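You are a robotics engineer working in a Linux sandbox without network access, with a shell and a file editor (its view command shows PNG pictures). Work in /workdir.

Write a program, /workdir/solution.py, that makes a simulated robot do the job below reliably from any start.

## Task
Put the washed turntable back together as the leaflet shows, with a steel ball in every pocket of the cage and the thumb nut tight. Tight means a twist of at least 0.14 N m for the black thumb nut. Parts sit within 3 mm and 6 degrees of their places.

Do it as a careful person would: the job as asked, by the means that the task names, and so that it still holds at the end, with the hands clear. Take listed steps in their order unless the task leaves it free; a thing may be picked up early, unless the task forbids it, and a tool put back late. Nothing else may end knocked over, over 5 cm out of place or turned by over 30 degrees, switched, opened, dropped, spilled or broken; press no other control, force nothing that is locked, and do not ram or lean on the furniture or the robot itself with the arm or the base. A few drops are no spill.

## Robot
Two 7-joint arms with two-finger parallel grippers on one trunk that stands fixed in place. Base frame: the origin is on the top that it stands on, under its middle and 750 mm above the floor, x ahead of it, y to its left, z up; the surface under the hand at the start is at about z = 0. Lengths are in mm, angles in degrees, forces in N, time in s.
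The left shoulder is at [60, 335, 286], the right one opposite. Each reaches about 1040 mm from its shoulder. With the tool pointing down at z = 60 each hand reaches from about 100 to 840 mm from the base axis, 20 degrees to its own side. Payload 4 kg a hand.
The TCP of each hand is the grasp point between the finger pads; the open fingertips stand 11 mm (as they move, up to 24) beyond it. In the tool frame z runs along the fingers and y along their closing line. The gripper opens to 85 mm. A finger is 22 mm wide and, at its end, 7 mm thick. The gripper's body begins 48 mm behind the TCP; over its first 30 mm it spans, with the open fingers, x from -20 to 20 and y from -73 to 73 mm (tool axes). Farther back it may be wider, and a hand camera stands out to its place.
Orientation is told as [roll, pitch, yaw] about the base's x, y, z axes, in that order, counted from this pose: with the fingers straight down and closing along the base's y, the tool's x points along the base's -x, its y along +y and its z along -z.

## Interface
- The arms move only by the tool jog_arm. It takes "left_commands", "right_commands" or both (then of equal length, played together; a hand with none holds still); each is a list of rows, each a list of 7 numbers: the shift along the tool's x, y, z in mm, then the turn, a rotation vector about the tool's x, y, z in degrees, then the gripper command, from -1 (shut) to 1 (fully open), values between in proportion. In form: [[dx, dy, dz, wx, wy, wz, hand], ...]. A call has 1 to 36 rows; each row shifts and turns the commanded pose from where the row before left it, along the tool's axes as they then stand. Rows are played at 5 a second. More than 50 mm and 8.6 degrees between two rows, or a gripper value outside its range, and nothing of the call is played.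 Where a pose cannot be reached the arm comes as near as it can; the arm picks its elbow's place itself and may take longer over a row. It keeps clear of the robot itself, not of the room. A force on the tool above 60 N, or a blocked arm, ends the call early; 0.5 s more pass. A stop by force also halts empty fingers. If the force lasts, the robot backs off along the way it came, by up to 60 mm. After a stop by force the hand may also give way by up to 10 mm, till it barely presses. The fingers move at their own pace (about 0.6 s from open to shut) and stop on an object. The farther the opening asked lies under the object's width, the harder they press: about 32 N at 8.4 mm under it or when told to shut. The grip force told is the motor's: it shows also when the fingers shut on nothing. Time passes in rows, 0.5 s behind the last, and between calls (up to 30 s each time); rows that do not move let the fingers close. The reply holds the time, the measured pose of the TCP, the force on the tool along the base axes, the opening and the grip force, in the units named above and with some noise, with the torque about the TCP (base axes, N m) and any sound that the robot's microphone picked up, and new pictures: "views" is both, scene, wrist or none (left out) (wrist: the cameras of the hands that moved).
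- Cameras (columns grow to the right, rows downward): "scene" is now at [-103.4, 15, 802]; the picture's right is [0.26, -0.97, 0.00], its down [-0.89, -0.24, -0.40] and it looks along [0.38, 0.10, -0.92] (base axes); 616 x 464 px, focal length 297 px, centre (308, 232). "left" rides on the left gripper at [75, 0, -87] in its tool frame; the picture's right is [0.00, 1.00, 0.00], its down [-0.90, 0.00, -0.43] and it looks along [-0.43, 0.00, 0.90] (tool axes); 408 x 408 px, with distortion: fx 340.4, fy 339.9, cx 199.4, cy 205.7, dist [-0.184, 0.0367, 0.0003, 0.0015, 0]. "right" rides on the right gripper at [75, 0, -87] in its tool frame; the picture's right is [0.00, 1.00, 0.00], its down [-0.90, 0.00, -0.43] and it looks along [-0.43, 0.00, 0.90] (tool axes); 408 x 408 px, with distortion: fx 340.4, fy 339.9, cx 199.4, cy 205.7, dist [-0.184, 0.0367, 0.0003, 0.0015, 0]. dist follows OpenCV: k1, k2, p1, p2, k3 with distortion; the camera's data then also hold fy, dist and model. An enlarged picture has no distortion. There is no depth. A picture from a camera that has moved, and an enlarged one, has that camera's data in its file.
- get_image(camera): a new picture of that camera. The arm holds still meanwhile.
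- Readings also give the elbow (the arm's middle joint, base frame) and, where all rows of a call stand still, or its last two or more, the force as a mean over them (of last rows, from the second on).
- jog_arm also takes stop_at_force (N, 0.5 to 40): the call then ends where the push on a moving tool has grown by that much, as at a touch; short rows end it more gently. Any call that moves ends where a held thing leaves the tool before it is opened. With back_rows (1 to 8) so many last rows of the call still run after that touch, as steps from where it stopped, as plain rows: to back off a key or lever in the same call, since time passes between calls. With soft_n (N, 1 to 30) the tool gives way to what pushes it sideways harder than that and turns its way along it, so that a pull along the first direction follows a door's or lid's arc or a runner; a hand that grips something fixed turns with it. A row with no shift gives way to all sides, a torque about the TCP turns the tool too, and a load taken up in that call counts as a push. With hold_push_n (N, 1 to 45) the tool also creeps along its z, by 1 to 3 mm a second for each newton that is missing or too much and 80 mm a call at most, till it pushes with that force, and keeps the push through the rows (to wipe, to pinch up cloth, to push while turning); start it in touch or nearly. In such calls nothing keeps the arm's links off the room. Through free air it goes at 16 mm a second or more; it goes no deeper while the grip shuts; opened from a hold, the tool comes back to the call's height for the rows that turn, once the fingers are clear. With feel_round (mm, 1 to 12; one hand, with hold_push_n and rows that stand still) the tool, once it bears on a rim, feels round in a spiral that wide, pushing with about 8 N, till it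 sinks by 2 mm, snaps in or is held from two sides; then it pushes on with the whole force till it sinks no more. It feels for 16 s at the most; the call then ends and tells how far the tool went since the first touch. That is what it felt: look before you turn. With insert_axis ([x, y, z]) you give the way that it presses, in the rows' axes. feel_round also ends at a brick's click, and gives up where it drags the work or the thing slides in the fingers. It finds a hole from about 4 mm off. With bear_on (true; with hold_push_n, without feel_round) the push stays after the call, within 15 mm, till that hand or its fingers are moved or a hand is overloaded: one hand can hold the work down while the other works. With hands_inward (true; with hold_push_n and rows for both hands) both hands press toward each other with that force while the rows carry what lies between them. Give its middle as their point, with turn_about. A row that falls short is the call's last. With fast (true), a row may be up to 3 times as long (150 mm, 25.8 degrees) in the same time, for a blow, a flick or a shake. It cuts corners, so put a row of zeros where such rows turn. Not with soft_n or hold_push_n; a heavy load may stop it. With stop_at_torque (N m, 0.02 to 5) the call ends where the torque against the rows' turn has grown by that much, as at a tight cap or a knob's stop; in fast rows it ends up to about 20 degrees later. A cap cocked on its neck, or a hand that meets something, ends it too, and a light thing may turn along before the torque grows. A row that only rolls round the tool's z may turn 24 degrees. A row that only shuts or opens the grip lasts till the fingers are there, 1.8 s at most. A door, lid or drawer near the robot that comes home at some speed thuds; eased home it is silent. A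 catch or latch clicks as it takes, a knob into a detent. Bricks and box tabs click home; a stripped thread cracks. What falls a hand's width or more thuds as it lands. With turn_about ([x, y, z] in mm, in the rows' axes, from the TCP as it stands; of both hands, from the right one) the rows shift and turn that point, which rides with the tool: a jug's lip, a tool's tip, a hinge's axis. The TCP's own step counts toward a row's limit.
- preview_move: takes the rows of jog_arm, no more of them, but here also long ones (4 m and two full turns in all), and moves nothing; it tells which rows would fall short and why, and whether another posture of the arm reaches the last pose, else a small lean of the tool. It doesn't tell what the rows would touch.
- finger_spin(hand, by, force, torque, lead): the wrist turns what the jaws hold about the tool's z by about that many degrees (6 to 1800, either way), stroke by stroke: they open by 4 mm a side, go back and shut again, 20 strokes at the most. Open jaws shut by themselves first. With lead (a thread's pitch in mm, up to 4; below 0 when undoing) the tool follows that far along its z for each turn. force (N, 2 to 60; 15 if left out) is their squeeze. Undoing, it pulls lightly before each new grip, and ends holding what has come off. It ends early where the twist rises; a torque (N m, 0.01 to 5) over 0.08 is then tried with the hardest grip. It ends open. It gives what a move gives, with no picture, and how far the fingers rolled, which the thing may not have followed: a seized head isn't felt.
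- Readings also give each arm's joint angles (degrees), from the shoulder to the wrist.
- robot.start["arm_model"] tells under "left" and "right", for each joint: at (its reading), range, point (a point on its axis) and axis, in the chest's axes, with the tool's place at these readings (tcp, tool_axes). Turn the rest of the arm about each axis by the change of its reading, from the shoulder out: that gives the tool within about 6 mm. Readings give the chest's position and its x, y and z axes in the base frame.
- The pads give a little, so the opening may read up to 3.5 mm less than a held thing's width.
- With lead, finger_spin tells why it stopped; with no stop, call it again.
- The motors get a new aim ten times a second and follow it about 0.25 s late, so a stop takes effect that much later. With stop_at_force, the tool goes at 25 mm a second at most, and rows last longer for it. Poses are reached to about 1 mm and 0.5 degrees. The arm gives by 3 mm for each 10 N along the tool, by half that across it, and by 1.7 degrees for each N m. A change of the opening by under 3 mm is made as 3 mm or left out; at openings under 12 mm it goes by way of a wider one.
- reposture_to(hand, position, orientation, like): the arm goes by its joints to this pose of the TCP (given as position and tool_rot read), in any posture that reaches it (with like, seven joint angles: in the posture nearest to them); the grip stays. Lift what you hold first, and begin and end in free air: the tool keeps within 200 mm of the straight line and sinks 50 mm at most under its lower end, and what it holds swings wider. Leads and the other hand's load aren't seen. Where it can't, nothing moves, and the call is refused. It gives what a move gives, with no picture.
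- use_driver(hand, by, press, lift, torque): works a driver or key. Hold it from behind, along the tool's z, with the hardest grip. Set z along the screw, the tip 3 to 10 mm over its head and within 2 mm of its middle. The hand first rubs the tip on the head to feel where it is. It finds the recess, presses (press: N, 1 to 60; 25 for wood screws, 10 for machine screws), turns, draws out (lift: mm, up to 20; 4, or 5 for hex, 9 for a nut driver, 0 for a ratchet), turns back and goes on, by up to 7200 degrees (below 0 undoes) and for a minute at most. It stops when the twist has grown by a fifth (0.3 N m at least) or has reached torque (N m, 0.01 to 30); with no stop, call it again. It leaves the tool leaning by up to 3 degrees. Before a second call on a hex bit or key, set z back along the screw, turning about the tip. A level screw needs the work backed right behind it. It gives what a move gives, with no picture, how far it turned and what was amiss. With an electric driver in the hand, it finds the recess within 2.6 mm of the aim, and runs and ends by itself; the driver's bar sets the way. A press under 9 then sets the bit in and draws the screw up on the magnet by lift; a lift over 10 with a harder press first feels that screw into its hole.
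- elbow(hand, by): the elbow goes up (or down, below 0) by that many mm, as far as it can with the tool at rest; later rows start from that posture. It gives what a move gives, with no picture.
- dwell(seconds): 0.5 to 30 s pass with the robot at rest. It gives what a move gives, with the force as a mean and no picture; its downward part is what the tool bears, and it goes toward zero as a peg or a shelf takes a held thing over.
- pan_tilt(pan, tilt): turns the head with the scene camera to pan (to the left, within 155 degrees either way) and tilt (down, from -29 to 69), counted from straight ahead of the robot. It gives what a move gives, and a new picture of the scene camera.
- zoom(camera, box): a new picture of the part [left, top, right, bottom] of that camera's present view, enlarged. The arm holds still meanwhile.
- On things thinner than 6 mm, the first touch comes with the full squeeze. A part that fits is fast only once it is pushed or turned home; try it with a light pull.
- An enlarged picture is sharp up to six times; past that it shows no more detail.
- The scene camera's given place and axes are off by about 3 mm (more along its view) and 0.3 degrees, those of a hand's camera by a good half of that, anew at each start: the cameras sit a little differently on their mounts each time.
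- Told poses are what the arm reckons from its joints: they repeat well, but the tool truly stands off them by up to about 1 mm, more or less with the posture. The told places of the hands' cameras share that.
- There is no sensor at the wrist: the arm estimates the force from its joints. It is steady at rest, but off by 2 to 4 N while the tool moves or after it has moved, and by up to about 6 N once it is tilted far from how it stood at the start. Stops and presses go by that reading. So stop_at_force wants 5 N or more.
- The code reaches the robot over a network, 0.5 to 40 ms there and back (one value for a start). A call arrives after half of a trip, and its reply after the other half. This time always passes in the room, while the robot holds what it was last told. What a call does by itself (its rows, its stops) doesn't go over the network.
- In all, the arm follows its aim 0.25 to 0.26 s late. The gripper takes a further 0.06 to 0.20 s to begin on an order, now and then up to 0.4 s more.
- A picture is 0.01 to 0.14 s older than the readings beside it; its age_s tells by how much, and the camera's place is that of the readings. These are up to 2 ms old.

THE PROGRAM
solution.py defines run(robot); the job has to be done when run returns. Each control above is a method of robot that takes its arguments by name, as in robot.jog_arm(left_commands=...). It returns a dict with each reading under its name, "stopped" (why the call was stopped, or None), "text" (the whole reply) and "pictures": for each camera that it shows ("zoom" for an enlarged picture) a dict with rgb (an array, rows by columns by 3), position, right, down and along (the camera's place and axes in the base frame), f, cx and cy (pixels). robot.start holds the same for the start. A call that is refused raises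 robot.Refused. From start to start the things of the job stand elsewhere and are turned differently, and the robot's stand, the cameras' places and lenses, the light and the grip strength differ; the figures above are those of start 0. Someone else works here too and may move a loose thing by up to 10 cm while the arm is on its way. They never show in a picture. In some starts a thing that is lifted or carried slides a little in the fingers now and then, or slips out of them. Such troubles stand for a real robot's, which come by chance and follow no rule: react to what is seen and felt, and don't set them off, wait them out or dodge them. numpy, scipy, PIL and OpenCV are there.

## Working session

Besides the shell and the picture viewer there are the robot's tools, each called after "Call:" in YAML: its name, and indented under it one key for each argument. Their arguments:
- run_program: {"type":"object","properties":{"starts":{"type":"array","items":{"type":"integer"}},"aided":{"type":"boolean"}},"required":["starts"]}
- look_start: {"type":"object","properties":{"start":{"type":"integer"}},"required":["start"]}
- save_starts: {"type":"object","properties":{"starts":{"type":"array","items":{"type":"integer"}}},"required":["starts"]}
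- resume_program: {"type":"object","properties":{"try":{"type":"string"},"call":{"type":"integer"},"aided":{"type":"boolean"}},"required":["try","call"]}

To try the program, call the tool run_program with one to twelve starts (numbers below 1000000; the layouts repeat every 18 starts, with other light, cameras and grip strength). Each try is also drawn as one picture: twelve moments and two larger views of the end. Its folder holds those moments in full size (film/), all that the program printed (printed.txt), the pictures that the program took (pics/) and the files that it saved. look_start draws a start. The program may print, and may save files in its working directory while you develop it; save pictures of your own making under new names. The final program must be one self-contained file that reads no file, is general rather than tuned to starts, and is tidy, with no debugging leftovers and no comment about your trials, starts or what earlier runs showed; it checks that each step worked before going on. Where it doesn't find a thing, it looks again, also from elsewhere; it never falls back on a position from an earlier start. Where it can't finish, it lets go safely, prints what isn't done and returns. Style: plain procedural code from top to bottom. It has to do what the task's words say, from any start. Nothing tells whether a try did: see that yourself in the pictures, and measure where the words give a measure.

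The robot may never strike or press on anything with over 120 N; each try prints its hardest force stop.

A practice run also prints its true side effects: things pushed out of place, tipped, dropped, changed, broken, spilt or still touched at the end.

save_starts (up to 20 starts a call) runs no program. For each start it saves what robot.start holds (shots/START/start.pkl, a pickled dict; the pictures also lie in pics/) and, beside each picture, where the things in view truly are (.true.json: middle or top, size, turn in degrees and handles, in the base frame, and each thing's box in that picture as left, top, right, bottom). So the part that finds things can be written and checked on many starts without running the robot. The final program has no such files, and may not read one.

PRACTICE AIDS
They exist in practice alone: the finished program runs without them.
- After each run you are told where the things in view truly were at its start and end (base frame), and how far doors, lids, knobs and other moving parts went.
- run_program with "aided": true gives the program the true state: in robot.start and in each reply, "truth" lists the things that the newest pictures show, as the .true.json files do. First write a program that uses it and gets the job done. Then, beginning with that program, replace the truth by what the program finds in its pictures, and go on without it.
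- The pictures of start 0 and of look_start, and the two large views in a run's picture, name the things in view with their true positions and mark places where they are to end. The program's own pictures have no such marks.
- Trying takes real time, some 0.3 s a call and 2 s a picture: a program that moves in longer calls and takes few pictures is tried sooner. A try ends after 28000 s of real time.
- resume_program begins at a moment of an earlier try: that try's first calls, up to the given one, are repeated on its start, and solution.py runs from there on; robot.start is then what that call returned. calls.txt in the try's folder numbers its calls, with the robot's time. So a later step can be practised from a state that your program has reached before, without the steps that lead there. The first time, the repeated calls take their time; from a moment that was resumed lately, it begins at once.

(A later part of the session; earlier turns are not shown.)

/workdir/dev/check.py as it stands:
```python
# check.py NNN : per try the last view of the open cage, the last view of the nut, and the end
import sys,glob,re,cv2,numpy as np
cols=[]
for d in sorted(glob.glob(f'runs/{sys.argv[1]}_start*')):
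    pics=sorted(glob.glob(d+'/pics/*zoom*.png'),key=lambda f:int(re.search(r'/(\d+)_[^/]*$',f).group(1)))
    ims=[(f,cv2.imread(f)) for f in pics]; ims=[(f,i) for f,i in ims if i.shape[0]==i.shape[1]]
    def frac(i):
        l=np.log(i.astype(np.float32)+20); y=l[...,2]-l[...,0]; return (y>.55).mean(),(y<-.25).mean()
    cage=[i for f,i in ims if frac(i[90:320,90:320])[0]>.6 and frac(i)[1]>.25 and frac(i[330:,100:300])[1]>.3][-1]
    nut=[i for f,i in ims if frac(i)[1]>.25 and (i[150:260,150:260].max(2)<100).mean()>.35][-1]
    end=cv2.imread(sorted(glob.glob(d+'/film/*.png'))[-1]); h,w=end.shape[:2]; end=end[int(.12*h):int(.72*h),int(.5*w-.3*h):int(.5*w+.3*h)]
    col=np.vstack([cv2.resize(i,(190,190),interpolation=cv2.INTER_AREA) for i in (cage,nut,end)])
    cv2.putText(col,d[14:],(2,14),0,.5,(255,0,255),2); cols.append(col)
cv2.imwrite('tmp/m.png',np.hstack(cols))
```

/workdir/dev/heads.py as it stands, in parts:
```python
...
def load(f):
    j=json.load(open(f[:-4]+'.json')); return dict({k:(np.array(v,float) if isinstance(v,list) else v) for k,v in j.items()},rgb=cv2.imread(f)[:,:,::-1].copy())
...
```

```bash
cd /workdir && python3 dev/check.py 040 && cat dev/f.sh && cat runs/039_start88/calls.txt | sed -n 1,140p | awk '{printf "%s | ", $0} END {print ""}'
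```

```text
f () 
{ 
    awk -v a=$2 -v b=$3 '{n=substr($1,2)+0} n>=a && n<=b' runs/$1/trace.txt | grep -v -E "settle|  fit measure_in" | awk '{k=$0; sub(/^\[[0-9]+ [0-9]+s\] */,"",k); sub(/row [0-9]+/,"",k); if(k~/^preview/){k=substr(k,1,32); if(k==p){c++; next}} if(c) print "   (+" c " like it)"; c=0; p=k; print}' | cut -c1-${4:-200}
}
1 0.0 s preview_move | 2 4.4 s jog_arm | 3 4.4 s preview_move | 4 6.7 s jog_arm | 5 8.0 s pan_tilt | 6 8.0 s zoom | 7 8.1 s zoom | 8 8.1 s zoom | 9 8.1 s zoom | 10 8.2 s zoom | 11 8.2 s zoom | 12 8.2 s zoom | 13 8.3 s zoom | 14 8.3 s zoom | 15 23.8 s preview_move | 16 28.9 s jog_arm | 17 29.0 s zoom | 18 29.1 s preview_move | 19 32.0 s jog_arm | 20 32.0 s zoom | 21 32.1 s preview_move | 22 35.0 s jog_arm | 23 35.0 s zoom | 24 35.1 s preview_move | 25 38.0 s jog_arm | 26 38.0 s zoom | 27 38.1 s preview_move | 28 42.4 s jog_arm | 29 42.5 s preview_move | 30 48.0 s jog_arm | 31 48.0 s zoom | 32 48.1 s preview_move | 33 51.0 s jog_arm | 34 51.0 s zoom | 35 51.1 s preview_move | 36 54.0 s jog_arm | 37 54.0 s zoom | 38 54.1 s preview_move | 39 57.0 s jog_arm | 40 57.0 s zoom | 41 57.1 s preview_move | 42 57.2 s preview_move | 43 57.2 s preview_move | 44 57.2 s preview_move | 45 59.8 s jog_arm | 46 59.8 s zoom | 47 61.3 s preview_move | 48 63.6 s jog_arm | 49 63.6 s zoom | 50 66.8 s preview_move | 51 66.8 s preview_move | 52 68.3 s jog_arm | 53 69.0 s jog_arm | 54 71.1 s jog_arm | 55 72.5 s jog_arm | 56 73.6 s jog_arm | 57 73.6 s zoom | 58 73.7 s preview_move | 59 73.7 s preview_move | 60 78.0 s jog_arm | 61 78.0 s zoom | 62 78.1 s zoom | 63 78.8 s jog_arm | 64 79.5 s jog_arm | 65 80.2 s jog_arm | 66 81.0 s jog_arm | 67 88.1 s jog_arm | 68 89.2 s jog_arm | 69 90.5 s jog_arm | 70 90.5 s preview_move | 71 90.5 s preview_move | 72 92.4 s jog_arm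 | 73 92.5 s zoom | 74 92.5 s zoom | 75 93.2 s preview_move | 76 93.2 s preview_move | 77 93.3 s preview_move | 78 93.3 s preview_move | 79 96.4 s jog_arm | 80 96.4 s zoom | 81 96.6 s preview_move | 82 99.1 s jog_arm | 83 99.1 s zoom | 84 100.4 s preview_move | 85 100.4 s preview_move | 86 101.3 s jog_arm | 87 102.0 s jog_arm | 88 104.2 s jog_arm | 89 105.5 s jog_arm | 90 106.6 s jog_arm | 91 106.6 s zoom | 92 106.7 s preview_move | 93 106.7 s preview_move | 94 106.7 s preview_move | 95 113.2 s jog_arm | 96 113.2 s zoom | 97 113.3 s zoom | 98 113.4 s zoom | 99 115.2 s jog_arm | 100 115.9 s jog_arm | 101 116.7 s jog_arm | 102 117.4 s jog_arm | 103 118.1 s jog_arm | 104 119.6 s jog_arm | 105 120.7 s jog_arm | 106 122.0 s jog_arm | 107 122.0 s preview_move | 108 122.0 s preview_move | 109 123.9 s jog_arm | 110 123.9 s zoom | 111 124.0 s zoom | 112 124.6 s preview_move | 113 124.6 s preview_move | 114 124.7 s preview_move | 115 124.7 s preview_move | 116 127.4 s jog_arm | 117 127.4 s zoom | 118 127.6 s preview_move | 119 129.9 s jog_arm | 120 129.9 s zoom | 121 131.0 s preview_move | 122 131.0 s preview_move | 123 131.9 s jog_arm | 124 132.7 s jog_arm | 125 133.4 s jog_arm | 126 135.5 s jog_arm | 127 136.2 s jog_arm | 128 137.5 s jog_arm | 129 138.6 s jog_arm | 130 138.6 s zoom | 131 138.7 s preview_move | 132 138.7 s preview_move | 133 138.7 s preview_move | 134 142.4 s jog_arm | 135 142.4 s zoom | 136 142.5 s zoom | 137 142.6 s zoom | 138 144.5 s jog_arm | 139 145.2 s jog_arm | 140 145.9 s jog_arm | 
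```

View /workdir/tmp/m.png

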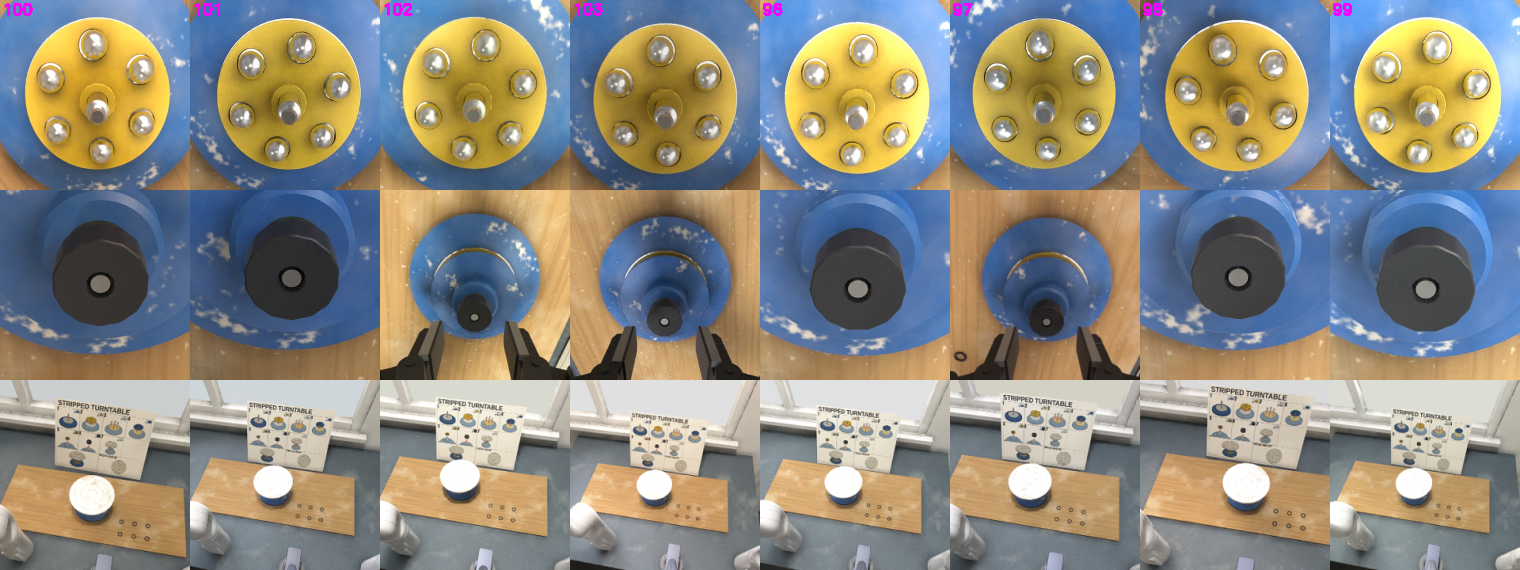

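```bash
cd /workdir
for d in 039_start88 039_start94 040_start99 040_start102; do echo == $d; wc -l runs/$d/calls.txt; grep -n -E "pan_tilt|reposture|finger_spin|elbow|get_image|dwell" runs/$d/calls.txt | tr '\n' ';'; echo; ls runs/$d/pics | grep png | wc -l; done; grep -n "met something\|fell short of its aim\|is not in the fingers" solution.py
```

```text
== 039_start88
602 runs/039_start88/calls.txt
5:5 8.0 s pan_tilt;210:210 209.7 s pan_tilt;286:286 284.4 s pan_tilt;496:496 545.1 s finger_spin;510:510 618.6 s finger_spin;527:527 673.6 s finger_spin;544:544 695.5 s finger_spin;556:556 718.6 s finger_spin;
144
== 039_start94
566 runs/039_start94/calls.txt
5:5 8.0 s pan_tilt;74:74 97.2 s pan_tilt;461:461 462.1 s reposture_to;467:467 530.7 s finger_spin;484:484 607.3 s finger_spin;498:498 659.8 s finger_spin;512:512 684.1 s finger_spin;521:521 705.2 s finger_spin;
137
== 040_start99
590 runs/040_start99/calls.txt
5:5 11.4 s reposture_to;8:8 15.4 s pan_tilt;77:77 112.4 s pan_tilt;385:385 404.9 s pan_tilt;483:483 515.9 s reposture_to;489:489 585.7 s finger_spin;503:503 661.8 s finger_spin;517:517 701.9 s finger_spin;531:531 725.0 s finger_spin;540:540 745.9 s finger_spin;590:590 845.4 s reposture_to;
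140
== 040_start102
575 runs/040_start102/calls.txt
5:5 7.7 s pan_tilt;407:407 397.2 s pan_tilt;471:471 517.0 s finger_spin;487:487 594.9 s finger_spin;502:502 635.7 s finger_spin;517:517 660.4 s finger_spin;528:528 682.9 s finger_spin;575:575 775.9 s reposture_to;
130
630:        raise Setback(f"the {hand} arm fell short of its aim")
1072:        raise Setback(f"the {job.held.kind} is not in the fingers")
1114:        raise Setback(f"the fingers met something on their way to the {kind}")
1306:        raise Setback("the fingers met something on their way to the nut")
1411:        raise Setback("the hand met something beside the plate")
1415:        raise Setback("the fingers met something on their way to the plate")
1419:        raise Setback("the plate is not in the fingers")
```

View /workdir/runs/039_start88/film.png

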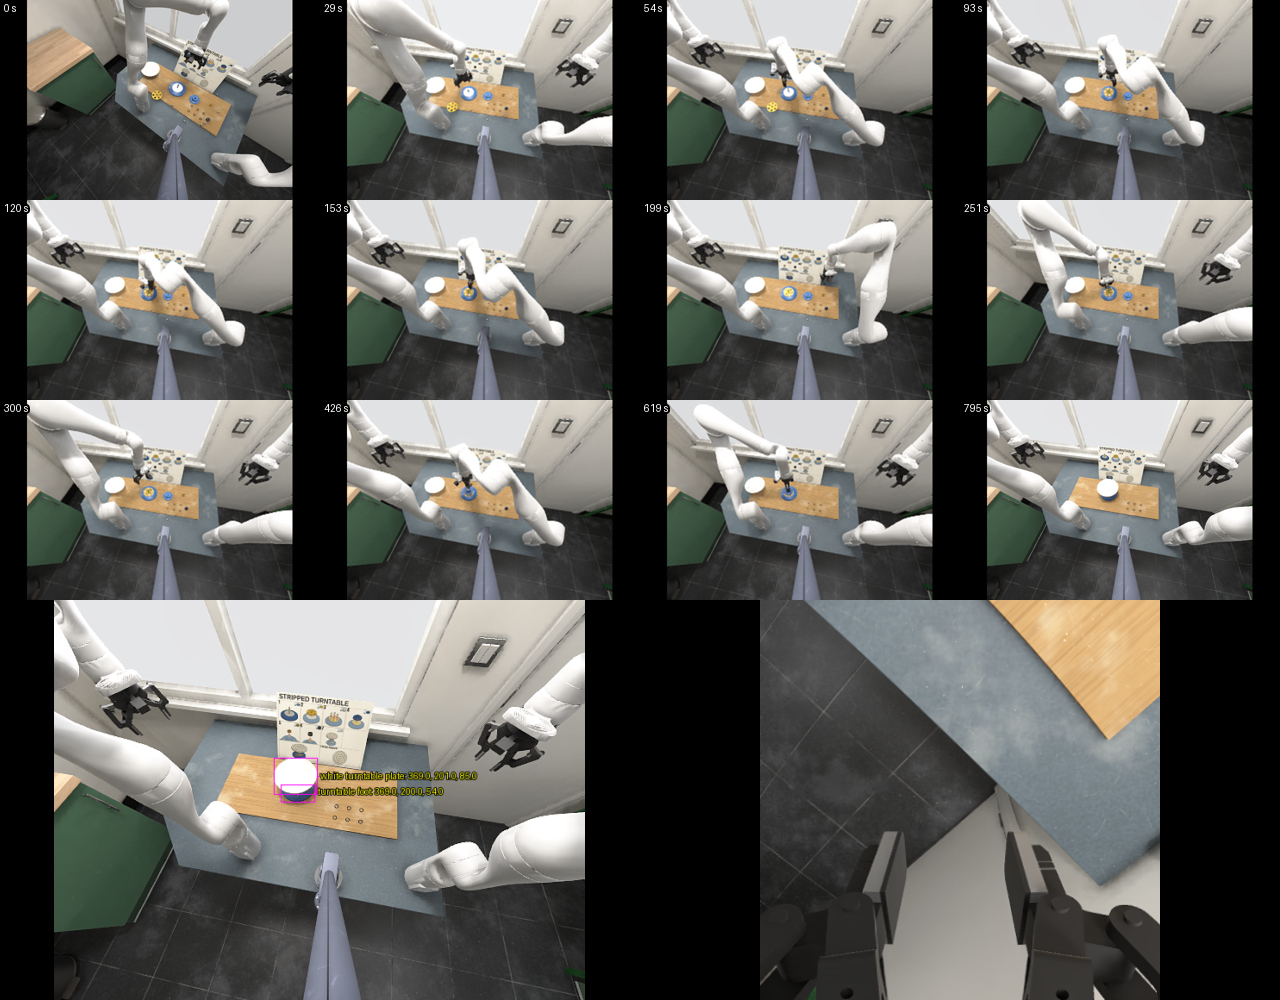

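```bash
cd /workdir && ls runs/039_start88/pics | grep png | tr '\n' ' '; echo; sed -n 185,212p runs/039_start88/calls.txt | tr '\n' '|'; echo; sed -n 262,288p runs/039_start88/calls.txt | tr '\n' '|'; echo; sed -n 605,640p solution.py; sed -n 1060,1135p solution.py
```

```text
000_left.png 000_right.png 000_scene.png 006_scene.png 007_zoom.png 008_zoom.png 009_zoom.png 010_zoom.png 011_zoom.png 012_zoom.png 013_zoom.png 014_zoom.png 015_zoom.png 020_zoom.png 023_zoom.png 027_zoom.png 030_zoom.png 037_zoom.png 040_zoom.png 044_zoom.png 047_zoom.png 054_zoom.png 057_zoom.png 067_zoom.png 072_zoom.png 073_zoom.png 085_zoom.png 086_zoom.png 093_zoom.png 097_zoom.png 106_zoom.png 112_zoom.png 113_zoom.png 114_zoom.png 127_zoom.png 128_zoom.png 135_zoom.png 138_zoom.png 149_zoom.png 154_zoom.png 155_zoom.png 156_zoom.png 170_zoom.png 171_zoom.png 177_zoom.png 180_zoom.png 192_zoom.png 198_zoom.png 199_zoom.png 200_zoom.png 210_zoom.png 211_zoom.png 218_zoom.png 221_zoom.png 235_scene.png 236_zoom.png 237_zoom.png 238_zoom.png 239_zoom.png 240_zoom.png 241_zoom.png 242_zoom.png 243_zoom.png 244_zoom.png 249_zoom.png 250_zoom.png 256_zoom.png 259_zoom.png 274_zoom.png 279_zoom.png 280_zoom.png 281_zoom.png 294_zoom.png 295_zoom.png 304_zoom.png 307_zoom.png 316_scene.png 317_zoom.png 318_zoom.png 319_zoom.png 320_zoom.png 321_zoom.png 322_zoom.png 323_zoom.png 324_zoom.png 325_zoom.png 329_zoom.png 330_zoom.png 339_zoom.png 342_zoom.png 352_zoom.png 357_zoom.png 358_zoom.png 359_zoom.png 372_zoom.png 373_zoom.png 379_zoom.png 382_zoom.png 394_zoom.png 399_zoom.png 400_zoom.png 401_zoom.png 411_zoom.png 412_zoom.png 419_zoom.png 422_zoom.png 431_zoom.png 435_zoom.png 436_zoom.png 447_zoom.png 448_zoom.png 454_zoom.png 457_zoom.png 465_zoom.png 470_zoom.png 471_zoom.png 482_zoom.png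 483_zoom.png 489_zoom.png 492_zoom.png 502_zoom.png 506_zoom.png 507_zoom.png 513_zoom.png 519_zoom.png 520_zoom.png 529_zoom.png 543_zoom.png 544_zoom.png 547_zoom.png 558_zoom.png 559_zoom.png 562_zoom.png 576_zoom.png 577_zoom.png 580_zoom.png 592_zoom.png 605_zoom.png 612_zoom.png 626_zoom.png 629_zoom.png 633_zoom.png 636_zoom.png 640_zoom.png 
185 182.9 s preview_move|186 184.9 s jog_arm|187 184.9 s zoom|188 184.9 s zoom|189 185.7 s preview_move|190 185.7 s preview_move|191 185.7 s preview_move|192 185.7 s preview_move|193 190.1 s jog_arm|194 190.1 s zoom|195 190.2 s preview_move|196 192.9 s jog_arm|197 192.9 s zoom|198 194.7 s preview_move|199 194.7 s preview_move|200 194.7 s preview_move|201 199.0 s jog_arm|202 199.9 s jog_arm|203 200.9 s jog_arm|204 201.7 s jog_arm|205 202.5 s jog_arm|206 203.6 s jog_arm|207 204.3 s jog_arm|208 204.3 s preview_move|209 208.7 s jog_arm|210 209.7 s pan_tilt|211 209.7 s zoom|212 209.7 s zoom|
262 258.3 s jog_arm|263 258.4 s preview_move|264 258.4 s preview_move|265 260.3 s jog_arm|266 260.3 s zoom|267 260.4 s zoom|268 261.1 s preview_move|269 265.2 s jog_arm|270 265.2 s preview_move|271 265.3 s preview_move|272 265.3 s preview_move|273 265.4 s preview_move|274 269.9 s jog_arm|275 269.9 s zoom|276 270.1 s preview_move|277 272.4 s jog_arm|278 272.4 s zoom|279 274.1 s preview_move|280 274.1 s preview_move|281 274.1 s preview_move|282 278.4 s jog_arm|283 279.1 s jog_arm|284 279.1 s preview_move|285 283.4 s jog_arm|286 284.4 s pan_tilt|287 284.5 s zoom|288 284.5 s zoom|

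def rows_of(hand, poses):
    steps = [np.linalg.inv(a) @ b for a, b in zip(poses, poses[1:])]
    return [np.r_[s[:3, 3], turn_of(s[:3, :3]), job.opening[hand] / 42.5 - 1].tolist() for s in steps]


def play(hand, rows, **options):
    """Play rows of any number; tells why they were stopped, or None."""
    for first in range(0, len(rows), 36):
        reply = command("jog_arm", **{hand + "_commands": rows[first:first + 36]}, **options)
        if reply["stopped"]:
            return reply["stopped"]
    return None


def distance_to(hand, target):
    return float(np.linalg.norm(tool_pose(hand)[:3, 3] - target[:3, 3]))


def move(hand, *waypoints, step=30):
    """Move through free air."""
    stopped = play(hand, rows_of(hand, poses_along(hand, [tool_pose(hand), *waypoints], step)))
    if stopped:
        raise Setback(f"the {hand} arm was stopped: {stopped}")
    if distance_to(hand, waypoints[-1]) > 20:
        raise Setback(f"the {hand} arm fell short of its aim")


def settle(hand, target):
    """Move to a pose close by, as exactly as the arm can."""
    for _ in range(4):
        astray = np.linalg.norm(turn_of(tool_pose(hand)[:3, :3] @ target[:3, :3].T))
        if distance_to(hand, target) < 0.6 and astray < 0.5:
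            return
        move(hand, target, step=12)

    hand, kind, job.held = job.held.hand, job.held.kind, None
    set_fingers(hand, PINCH_OPENING if kind == "plate" else max(finger_gap(hand), GRIPS[kind][0]) + 7)
    tool = tool_pose(hand)
    move(hand, drawn_back(tool, 65) if kind == "plate" else shifted(tool, 25 * UP), step=8)


def still_held():
    return finger_gap(job.held.hand) > GRIPS[job.held.kind][0] - 4.5


def check_grip():
    if not still_held():
        raise Setback(f"the {job.held.kind} is not in the fingers")
    if finger_gap(job.held.hand) > GRIPS[job.held.kind][0] + (6 if job.held.kind == "plate" else 2.5):
        raise Setback(f"the {job.held.kind} sits askew in the fingers")


def measure_in_hand():
    """See how the part sits in the fingers now; it may have slid or swung since it was gripped."""
    check_grip()
    kind, expected = held_part()
    picture = hand_picture(job.held.hand, top_of(kind, expected), radius_of(kind) + 12)
    model, tilt = ("held ball", 0.01) if kind == "ball" else (kind, 4)
    spread = (2, 2, 2, tilt, tilt, 20 if kind == "cage" else 0.01)
    fits = [fit_part([picture], model, [expected], 4, spread)]
    if fits[0][1] < 0.78:
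        tool, pivot = picture["tool"], apply(job.held.frame, GRIPS[kind][1] * UP)
        guesses = [tool @ pose(pivot + slid * UP, turn([0, swung, 0])) @ pose(-pivot) @ job.held.frame
                   for slid in (0, 3, 6) for swung in ([0] if kind == "ball" else range(-30, 31, 10))]
        fits.append(fit_part([picture], model, guesses, 7, spread))
        if kind in ("collar", "nut"):
            fits += [fit_slant(picture, kind, frame) for frame, _ in fits]
    frame, support = max(fits, key=lambda fit: fit[1] - apart(fit[0], expected) / 150)
    if support > 0.65:
        job.held.frame = np.linalg.inv(picture["tool"]) @ frame
    elif kind != "ball":  # a ball's outline is often faint, and it cannot swing
        raise Setback(f"the {kind} is not seen in the fingers")


def pick(kind):
    """Take up a loose part of this kind and lift it a little; tells with which hand."""
    frame, width = locate(kind), GRIPS[kind][0]
    hand, grasp = choose_grasp(kind, pose([*frame[:2, 3], max(frame[2, 3], BOARD_TOP)]))
    for _ in SIDE:  # seen closely, the part may turn out to suit the other hand
        frame = look_closely(hand, grasp, kind, frame)
        present, (hand, grasp) = hand, choose_grasp(kind, frame, hand)
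        if hand == present:
            break
    job.opening[hand] = width + FINGER_ROOM
    if turning_cost(hand, grasp) > 2 or distance_to(hand, grasp) > 110:
        travel(hand, drawn_back(grasp, 45))
    settle(hand, drawn_back(grasp, 22))
    if feel_to(hand, grasp) > 2.5:
        move(hand, drawn_back(grasp, 45))
        raise Setback(f"the fingers met something on their way to the {kind}")
    touched = job.readings["stopped"]  # closing fingers reach farther, so they must not bear on anything
    settle(hand, drawn_back(tool_pose(hand), 2.5) if touched else grasp)
    set_fingers(hand, width - 9)
    in_hand = np.linalg.inv(tool_pose(hand)) @ frame
    in_hand[1, 3] -= apply(in_hand, GRIPS[kind][1] * UP)[1]
    job.held = SimpleNamespace(hand=hand, kind=kind, frame=in_hand, taken_at=tool_pose(hand))
    check_grip()
    move(hand, shifted(tool_pose(hand), 18 * UP), step=6)
    measure_in_hand()
    return hand


def put_back():
    """Set the held part down where it was taken or, if the arm cannot get there, straight below."""
    hand, place = job.held.hand, job.held.taken_at
    if still_held():
        route = route_to(hand, shifted(place, (45 if job.held.kind == "plate" else 20) * UP), place)
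        if route:
            move(hand, *route)
        feel_to(hand, place if route else shifted(tool_pose(hand), -held_part()[1][2, 3] * UP))
        if route and job.held.kind == "plate":  # it lands on its socket's edge and sinks level as the grip opens
```

```bash
cd /workdir && cat > tmp/mont.py <<'E'
import sys,cv2,numpy as np,json,glob
ims=[]
for a in sys.argv[1:]:
    d,n=a.split(':'); f=glob.glob(f'runs/{d}/pics/{n}_*.png')[0]; i=cv2.resize(cv2.imread(f),(300,300),interpolation=cv2.INTER_AREA)
    j=json.load(open(f[:-4]+'.json')); print(a,{k:(np.round(v,2).tolist() if k in('position','along') else v) for k,v in j.items() if k in('position','along')})
    cv2.putText(i,a[9:],(2,16),0,.6,(255,0,255),2); ims.append(i)
while len(ims)%5: ims.append(np.zeros((300,300,3),np.uint8))
cv2.imwrite('tmp/m.png',np.vstack([np.hstack(ims[k:k+5]) for k in range(0,len(ims),5)]))
E
for d in 039_start94 040_start99 040_start102; do echo $d; ls runs/$d/pics | grep png | tr '\n' ' ' | sed 's/_zoom.png//g'; echo; done
python3 tmp/mont.py 039_start88:{218,221,256,259,274,304,307,339,342,352}
```

```text
039_start94
000_left.png 000_right.png 000_scene.png 006_scene.png 007 008 009 010 011 012 013 014 015 016 017 018 023 026 030 033 040 043 047 050 057 060 077 087_scene.png 088 089 090 091 092 093 094 095 096 097 098 099 104 105 112 115 129 134 135 147 148 157 160 169 175 176 177 190 191 197 200 209 215 216 217 227 228 235 238 250 255 256 257 267 268 274 277 289 294 295 296 309 310 316 319 327 332 333 334 347 348 356 360 368 373 374 375 386 387 395 398 407 411 412 424 425 431 434 441 446 447 455 456 464 468 478 482 483 487 493 494 503 514 515 518 532 533 536 547 548 551 560 570 577 592 594 597 600 604 
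040_start99
000_left.png 000_right.png 000_scene.png 009_scene.png 010 011 012 013 014 015 016 017 018 023 026 030 033 040 043 047 050 057 061 075 080 081 091_scene.png 092 093 094 095 096 097 098 099 100 105 106 115 119 134 140 141 142 155 156 162 165 177 183 184 185 194 195 204 207 219 225 226 227 236 237 247 250 258 263 264 265 275 276 284 287 298 303 304 305 317 318 327 330 342 347 348 349 362 363 369 372 380 384 385 397 398 404 407 420_scene.png 421 422 423 424 425 426 427 428 429 433 434 443 446 457 461 462 474 475 481 484 495 499 500 508 515 516 525 536 537 540 551 552 555 566 567 570 579 591 598 614 616 621 623 627 
040_start102
000_left.png 000_right.png 000_scene.png 006_scene.png 007 008 009 010 011 012 013 014 015 020 023 027 030 037 040 044 047 058 061 070 075 076 088 089 096 100 112 118 119 120 130 131 137 141 152 157 158 159 169 170 177 180 191 196 197 198 211 212 219 222 234 240 241 242 252 253 260 263 278 283 284 285 295 296 302 306 315 320 321 322 333 334 343 346 357 362 363 374 375 385 388 400 404 405 415 416 423 426 444_scene.png 445 446 447 448 449 450 451 452 453 457 458 466 470 483 487 488 493 499 500 506 518 519 522 535 536 539 551 552 555 565 579 587 599 601 603 608 613 
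039_start88:218 {'position': [599.7, -42.6, 232.9], 'along': [-0.0, -0.43, -0.9]}
039_start88:221 {'position': [539.3, -41.8, 159.8], 'along': [0.0, -0.43, -0.9]}
039_start88:256 {'position': [139.5, -102.2, 235.6], 'along': [0.42, 0.11, -0.9]}
039_start88:259 {'position': [156.2, -161.6, 161.9], 'along': [0.41, 0.11, -0.9]}
039_start88:274 {'position': [157.2, -162.1, 143.0], 'along': [0.41, 0.11, -0.91]}
039_start88:304 {'position': [603.8, -42.8, 229.9], 'along': [-0.01, -0.43, -0.9]}
039_start88:307 {'position': [539.9, -41.7, 161.7], 'along': [-0.0, -0.43, -0.9]}
039_start88:339 {'position': [481.8, -191.6, 233.0], 'along': [0.0, 0.43, -0.9]}
039_start88:342 {'position': [539.9, -194.0, 160.3], 'along': [-0.0, 0.44, -0.9]}
039_start88:352 {'position': [590.3, -117.3, 146.2], 'along': [-0.23, -0.01, -0.97]}
```

View /workdir/tmp/m.png

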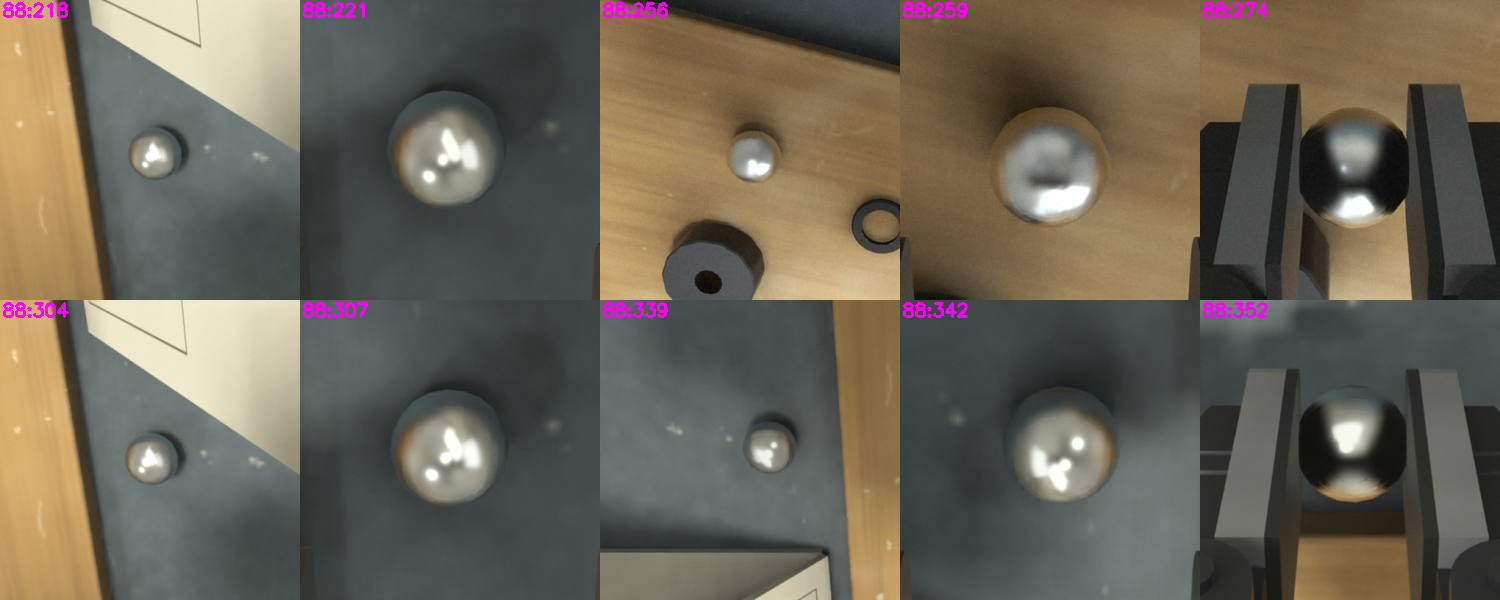

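```bash
cd /workdir && python3 tmp/mont.py 039_start94:{057,060,077,112,115} 040_start99:{061,075,080,081,115} 040_start99:{404,407,443,446,457} 040_start102:{423,426,466,470,483}; cat dev/build.py; sed -n 60,76p runs/039_start94/calls.txt | tr '\n' '|'; echo;  sed -n 58,78p runs/040_start99/calls.txt | tr '\n' '|'; echo; sed -n 368,386p runs/040_start99/calls.txt | tr '\n' '|'; echo; sed -n 388,408p runs/040_start102/calls.txt | tr '\n' '|'
```

```text
039_start94:057 {'position': [268.5, 250.4, 237.0], 'along': [-0.42, -0.12, -0.9]}
039_start94:060 {'position': [254.0, 307.5, 205.4], 'along': [-0.42, -0.11, -0.9]}
039_start94:077 {'position': [261.8, 287.8, 142.0], 'along': [-0.48, 0.01, -0.88]}
039_start94:112 {'position': [280.2, 213.0, 253.0], 'along': [0.3, 0.3, -0.9]}
039_start94:115 {'position': [321.4, 168.5, 219.7], 'along': [0.3, 0.3, -0.9]}
040_start99:061 {'position': [159.3, 418.4, 204.6], 'along': [0.31, -0.31, -0.9]}
040_start99:075 {'position': [160.7, 419.4, 146.8], 'along': [0.3, -0.3, -0.9]}
040_start99:080 {'position': [298.9, 194.4, 231.5], 'along': [0.32, -0.28, -0.9]}
040_start99:081 {'position': [298.9, 194.4, 231.5], 'along': [0.32, -0.28, -0.9]}
040_start99:115 {'position': [112.7, 123.6, 232.6], 'along': [0.3, -0.31, -0.9]}
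040_start99:404 {'position': [436.3, -91.5, 232.3], 'along': [0.3, -0.31, -0.9]}
040_start99:407 {'position': [395.2, -132.0, 163.0], 'along': [0.3, -0.31, -0.9]}
040_start99:443 {'position': [421.5, -41.4, 232.3], 'along': [0.42, -0.11, -0.9]}
040_start99:446 {'position': [404.8, -100.7, 163.4], 'along': [0.42, -0.11, -0.9]}
040_start99:457 {'position': [405.7, -98.7, 139.9], 'along': [0.41, -0.11, -0.9]}
040_start102:423 {'position': [248.1, -81.0, 232.7], 'along': [0.31, -0.31, -0.9]}
040_start102:426 {'position': [204.2, -122.6, 167.0], 'along': [0.3, -0.3, -0.9]}
040_start102:466 {'position': [306.1, -96.5, 231.5], 'along': [0.3, -0.31, -0.9]}
040_start102:470 {'position': [263.8, -137.7, 167.1], 'along': [0.3, -0.31, -0.9]}
040_start102:483 {'position': [263.3, -137.6, 140.0], 'along': [0.3, -0.31, -0.9]}
# build.py final | dev [test.py] [run_dir call]
import sys,pickle,base64
s=''.join(open(f'/workdir/dev/p{i}.py').read().rstrip('\n')+'\n' if i in(4,5) else open(f'/workdir/dev/p{i}.py').read() for i in(1,2,3,4,5))
a=sys.argv[1:]
if a[0]=='dev':
    s+=open('/workdir/dev/p9.py').read(); a=a[1:]
    if a and a[0].endswith('.py'): s+=open(a[0]).read(); a=a[1:]
    st,first='',0
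    if a: first=int(a[1]); st=base64.b64encode(pickle.load(open(a[0]+'/states.pkl','rb'))[first]).decode()
    s+=f'\nSTATE={st!r}; FIRST={first}\n'
open('/workdir/solution.py','w').write(s); compile(s,'solution.py','exec')

# static checks
import ast,dis,builtins,inspect,types,re,os
final=''.join(open(f'/workdir/dev/p{i}.py').read() for i in(1,2,3,4,5)); g={}; exec(compile(final,'s','exec'),g)
def codes(c):
    yield c
    for k in c.co_consts:
        if isinstance(k,types.CodeType): yield from codes(k)
used=set()
for c in codes(compile(final,'s','exec')):
    for i in dis.get_instructions(c):
        if i.opname in('LOAD_GLOBAL','LOAD_NAME'):
            used.add(i.argval)
            if i.argval not in g and not hasattr(builtins,i.argval) and not i.argval.startswith('__'): print('UNDEFINED',i.argval,'in',c.co_name)
for n in ast.walk(ast.parse(final)):
    if isinstance(n,ast.Call) and isinstance(n.func,ast.Name) and isinstance(g.get(n.func.id),types.FunctionType) and not any(isinstance(x,ast.Starred) for x in n.args):
        try: inspect.signature(g[n.func.id]).bind(*n.args,**{k.arg:0 for k in n.keywords if k.arg})
        except TypeError as e: print('BAD CALL',n.func.id,n.lineno,e)
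u=[k for k in g if k not in used and not k.startswith('__') and k!='run']
if u: print('UNUSED',u)
ini=set(re.findall(r'job\.(\w+)',final[final.index('def begin('):final.index('def take_stock(')]))
u=set(re.findall(r'job\.(\w+)',final))-ini
if u: print('NOT IN begin',u)
print('built',len(final.splitlines()),'lines; long:',[i+1 for i,l in enumerate(final.splitlines()) if len(l)>120])
60 78.5 s jog_arm|61 79.2 s jog_arm|62 80.1 s jog_arm|63 80.8 s jog_arm|64 82.4 s jog_arm|65 83.6 s jog_arm|66 83.6 s zoom|67 83.8 s preview_move|68 83.8 s preview_move|69 88.7 s jog_arm|70 89.8 s jog_arm|71 91.2 s jog_arm|72 91.2 s preview_move|73 96.2 s jog_arm|74 97.2 s pan_tilt|75 97.3 s zoom|76 97.3 s zoom|
58 83.8 s jog_arm|59 85.9 s jog_arm|60 86.6 s jog_arm|61 87.3 s jog_arm|62 89.2 s jog_arm|63 90.3 s jog_arm|64 90.3 s zoom|65 90.4 s preview_move|66 90.5 s preview_move|67 95.8 s jog_arm|68 95.8 s zoom|69 95.9 s zoom|70 96.7 s jog_arm|71 97.4 s jog_arm|72 103.3 s jog_arm|73 104.7 s jog_arm|74 106.0 s jog_arm|75 106.0 s preview_move|76 111.3 s jog_arm|77 112.4 s pan_tilt|78 112.4 s zoom|
368 382.5 s preview_move|369 385.6 s jog_arm|370 385.7 s zoom|371 387.1 s preview_move|372 389.4 s jog_arm|373 389.4 s zoom|374 391.7 s preview_move|375 391.7 s preview_move|376 392.6 s jog_arm|377 393.3 s jog_arm|378 394.1 s jog_arm|379 396.2 s jog_arm|380 397.3 s jog_arm|381 398.6 s jog_arm|382 400.0 s jog_arm|383 400.0 s preview_move|384 403.9 s jog_arm|385 404.9 s pan_tilt|386 405.0 s zoom|
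388 375.7 s preview_move|389 378.0 s jog_arm|390 378.0 s zoom|391 380.0 s preview_move|392 380.0 s preview_move|393 380.9 s jog_arm|394 381.7 s jog_arm|395 382.4 s jog_arm|396 383.1 s jog_arm|397 385.3 s jog_arm|398 386.0 s jog_arm|399 386.7 s jog_arm|400 387.5 s jog_arm|401 388.2 s jog_arm|402 389.5 s jog_arm|403 390.9 s jog_arm|404 392.2 s jog_arm|405 392.2 s preview_move|406 396.2 s jog_arm|407 397.2 s pan_tilt|408 397.3 s zoom|
```

View /workdir/tmp/m.png

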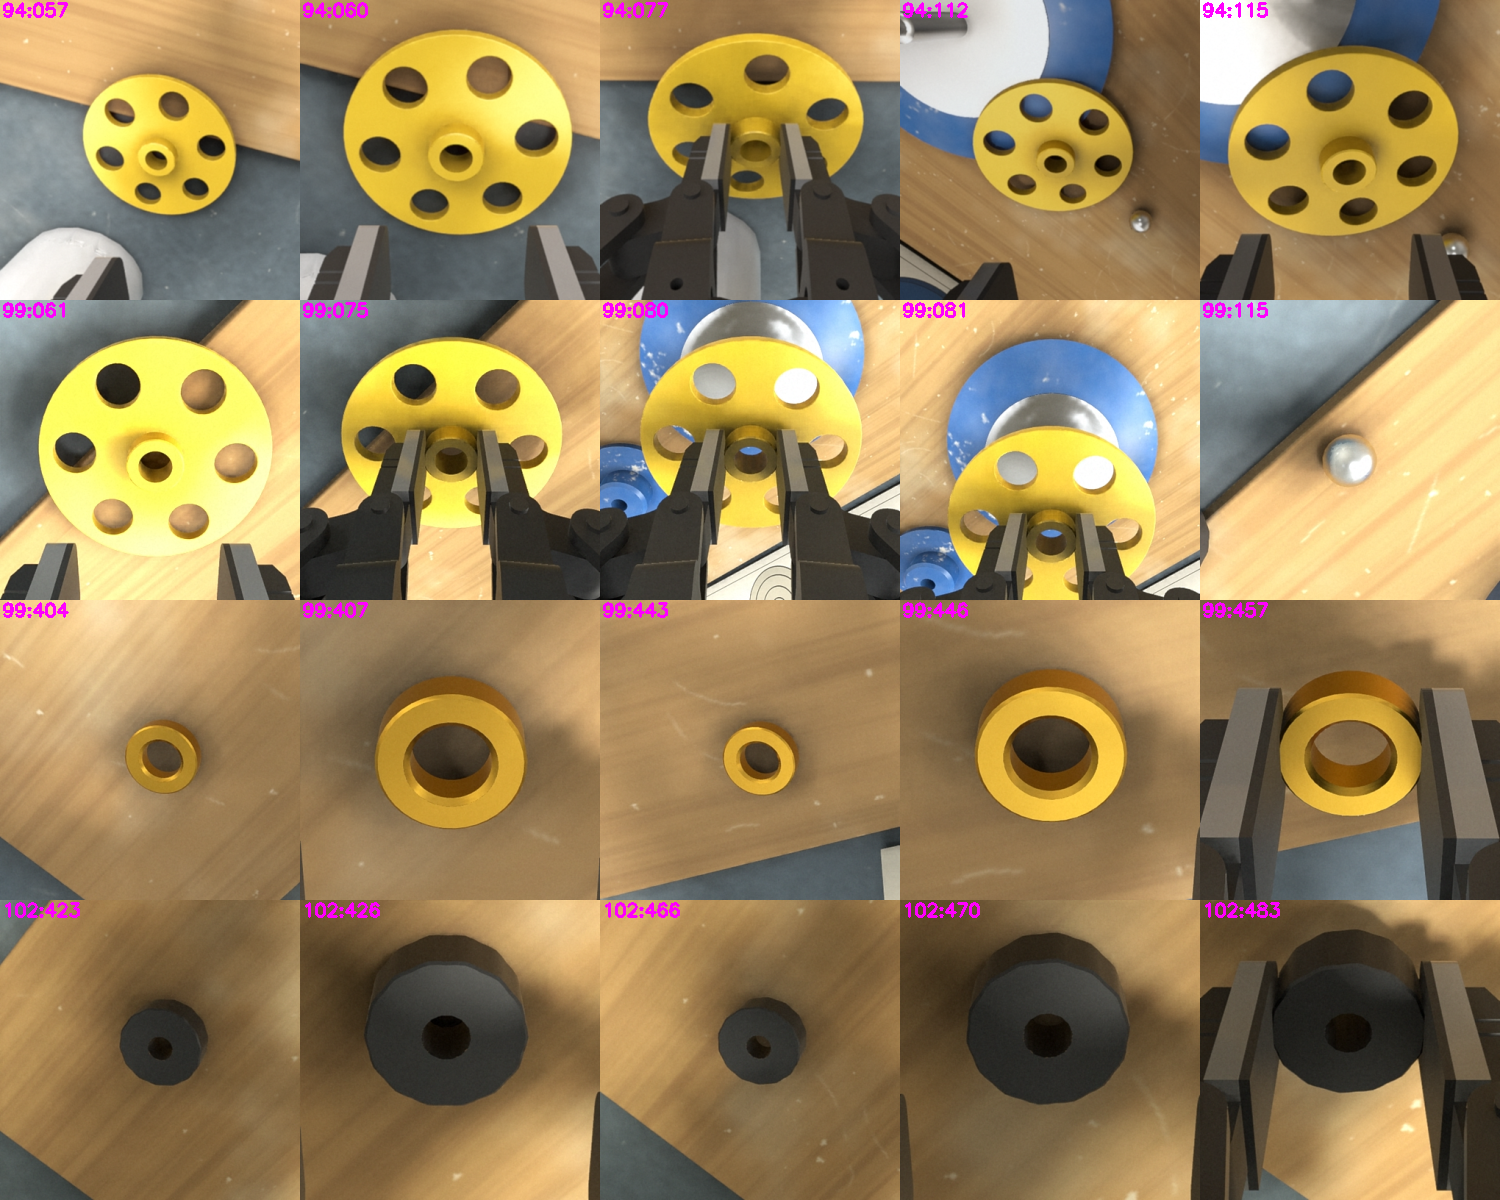

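```bash
cd /workdir && python3 dev/build.py dev && grep -n "def choose_grasp" -A62 dev/final_v2.py && grep -n "def route_to" -A50 dev/final_v2.py
```

```text
built 1551 lines; long: []
1008:def choose_grasp(kind, frame, present=None):
1009-    """A hand and its pose for gripping a part; a hand that is present rather stays and keeps its turn."""
1010-    def extra(hand, tool):
1011-        return turning_cost(hand, tool) if hand == present else 30 if present else 3 * (hand == "left")
1012-
1013-    options = [(cost + extra(hand, tool), hand, tool) for cost, tool in grasps_of(kind, frame) for hand in SIDE]
1014-    near = [part for part in known_parts() if apart(part[1], frame) < 260]
1015-    gaps = GRIPS[kind][0], GRIPS[kind][0] + FINGER_ROOM
1016-    return choose(options, gaps, near, lambda tool: [drawn_back(tool, 45), tool])
1017-
1018-
1019-# ---------------------------------------------------------------- picking a part up
1020-
1021-def locate(kind):
1022-    """The pose of a loose part of this kind, which from now on no longer counts as an obstacle."""
1023-    if kind not in dict(job.loose):
1024-        survey()
1025-    for i, (listed, frame) in enumerate(job.loose):
1026-        if listed == kind:
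1027-            return job.loose.pop(i)[1]
1028-    return search(kind)
1029-
1030-
1031-def look_closely(hand, grasp, kind, expected):
1032-    """Measure a loose part from two places, the second one close over a first idea of the grasp."""
1033-    places = product((0, 30, -30, -60), (60, -60, 30, -30, 0), (110, 80, 55))
1034-    options = [((abs(x) + 60 - abs(y) + 110 - rise) / 6, hand, shifted(grasp, grasp[:3, :2] @ [x, y] + rise * UP))
1035-               for x, y, rise in places]
1036-    job.opening[hand] = 85.0
1037-    travel(hand, choose(options, [85], known_parts())[1])
1038-    first = hand_picture(hand, top_of(kind, expected), radius_of(kind) + 35)
1039-    levels = levels_under(expected)
1040-    found = find_parts(first, kind, known_parts(), near=(expected[:3, 3], 30), levels=levels)
1041-    if not found:
1042-        job.mistaken.append((kind, expected))
1043-        raise Setback(f"the {kind} is not where it was")
1044-    frame = at_rest(kind, found[0][0], first["position"])
1045-    job.opening[hand] = GRIPS[kind][0] + FINGER_ROOM
1046-    travel(hand, drawn_back(shifted(grasp, (frame - expected)[:3, 3] * [1, 1, 0]), 30 + radius_of(kind)))
1047-    second = hand_picture(hand, top_of(kind, frame), radius_of(kind) + 12)
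1048-    frame, support = fit_lying([first, second], kind, top_of(kind, frame), levels, known_parts())
1049-    if support < 0.55:
1050-        raise Setback(f"the {kind} is not where it was")
1051-    return at_rest(kind, frame, second["position"])
1052-
1053-
1054-def held_part():
1055-    return job.held.kind, tool_pose(job.held.hand) @ job.held.frame
1056-
1057-
1058-def let_go():
1059-    """Open the fingers a little and draw them clear of the part."""
1060-    hand, kind, job.held = job.held.hand, job.held.kind, None
1061-    set_fingers(hand, PINCH_OPENING if kind == "plate" else max(finger_gap(hand), GRIPS[kind][0]) + 7)
1062-    tool = tool_pose(hand)
1063-    move(hand, drawn_back(tool, 65) if kind == "plate" else shifted(tool, 25 * UP), step=8)
1064-
1065-
1066-def still_held():
1067-    return finger_gap(job.held.hand) > GRIPS[job.held.kind][0] - 4.5
1068-
1069-
1070-def check_grip():
696:def route_to(hand, target, *beyond):
697-    """Waypoints over everything in between to a target, if the arm reaches it and those beyond it."""
698-    start = tool_pose(hand)
699-    middle = pose([390, 60 * SIDE[hand], (start[2, 3] + target[2, 3]) / 2], start[:3, :3])
700-    for corners in ([start, target], [start, middle, target]):
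701-        route = [shifted(tool, rise_to_pass(hand, tool) * UP) for tool in poses_along(hand, corners, 29)] + [target]
702-        if in_reach(hand, route + list(beyond)):
703-            return route
704-    return None
705-
706-
707-def repose(hand, target):
708-    """Swing the arm by its joints into its usual posture, at a pose high over the table; tells whether it could."""
709-    high = shifted(tool_pose(hand), max(0, 300 - tool_pose(hand)[2, 3]) * UP)
710-    outward = unit(shoulder_to_wrist(hand, high) * [1, 1, 0])
711-    ways_up = [shifted(high, aside * outward) for aside in (0, 60, -60, 130)]
712-    move(hand, next((way for way in ways_up if in_reach(hand, [way])), high))
713-    angles = Rotation.from_matrix(target[:3, :3] @ FINGERS_DOWN).as_euler("xyz", degrees=True)
714-    try:
715-        command("reposture_to", hand=hand, position=target[:3, 3].tolist(), orientation=angles.tolist(),
716-                like=USUAL_JOINTS)
717-    except job.robot.Refused:
718-        return False
719-    return True
720-
721-
722-def travel(hand, target):
723-    route = route_to(hand, target)
724-    if route is None:
725-        raise Setback(f"the {hand} hand finds no way to its aim")
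726-    move(hand, *route, step=15 if job.held else 30)
727-
728-
729-def in_usual_posture(hand):
730-    """Whether neither shoulder nor wrist is flipped, and the wrist is not wound up by a turn."""
731-    joints = job.readings[hand + "_joint angles"]
732-    return min(joints[1] + 15, joints[5], joints[6] + SIDE[hand] * lean_and_yaw(hand, tool_pose(hand))[3]) > 0
733-
734-
735-def park(hand):
736-    """Take a hand out of the head's view and the other hand's way, if possible with its arm in the usual posture."""
737-    position, yaw = PARKING[hand]
738-    target = pose(position, tool_axes(yaw))
739-    if distance_to(hand, target) < 15:
740-        return
741-    route = route_to(hand, target)
742-    if route:
743-        move(hand, *route, step=45)
744-        if not in_usual_posture(hand):
745-            repose(hand, target)
746-    elif not repose(hand, target):
```

Call:
run_program:
  starts: [88]

```text
start 88: the program ran to its end; ended at 738 s after 540 calls; force stops 0; side effects: none; picture: runs/041_start88/film.png
truly, at the start (base frame, mm): turntable foot middle [369.0, 200.0, 54.0], turned 112.0 degrees; yellow ball cage middle [209.0, 311.0, 17.0], turned 7.0 degrees; steel ball middle [538.0, -118.0, 8.0], turned 21.0 degrees; steel ball middle [382.0, -191.0, 18.0], turned -179.0 degrees; turntable hub middle [370.0, 21.0, 22.0], turned -90.0 degrees; brass collar middle [405.0, -117.0, 14.0], turned 123.0 degrees; white turntable plate middle [378.0, 517.0, 37.0], turned -151.0 degrees; black thumb nut middle [273.0, -150.0, 17.0], turned 81.0 degrees; turntable leaflet middle [620.0, 130.0, 133.0], turned -90.0 degrees; turntable ware board middle [356.0, 144.0, 6.0], turned -90.0 degrees
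truly, at the end (base frame, mm): turntable foot middle [369.0, 200.0, 54.0], turned 112.0 degrees; steel ball middle [342.0, 218.0, 44.0], turned -27.0 degrees; turntable hub middle [369.0, 200.0, 64.0], turned -86.0 degrees; white turntable plate middle [369.0, 201.0, 85.0], turned -117.0 degrees
The turntable is together, and the nut stands a twist of 0.2 N m.
```

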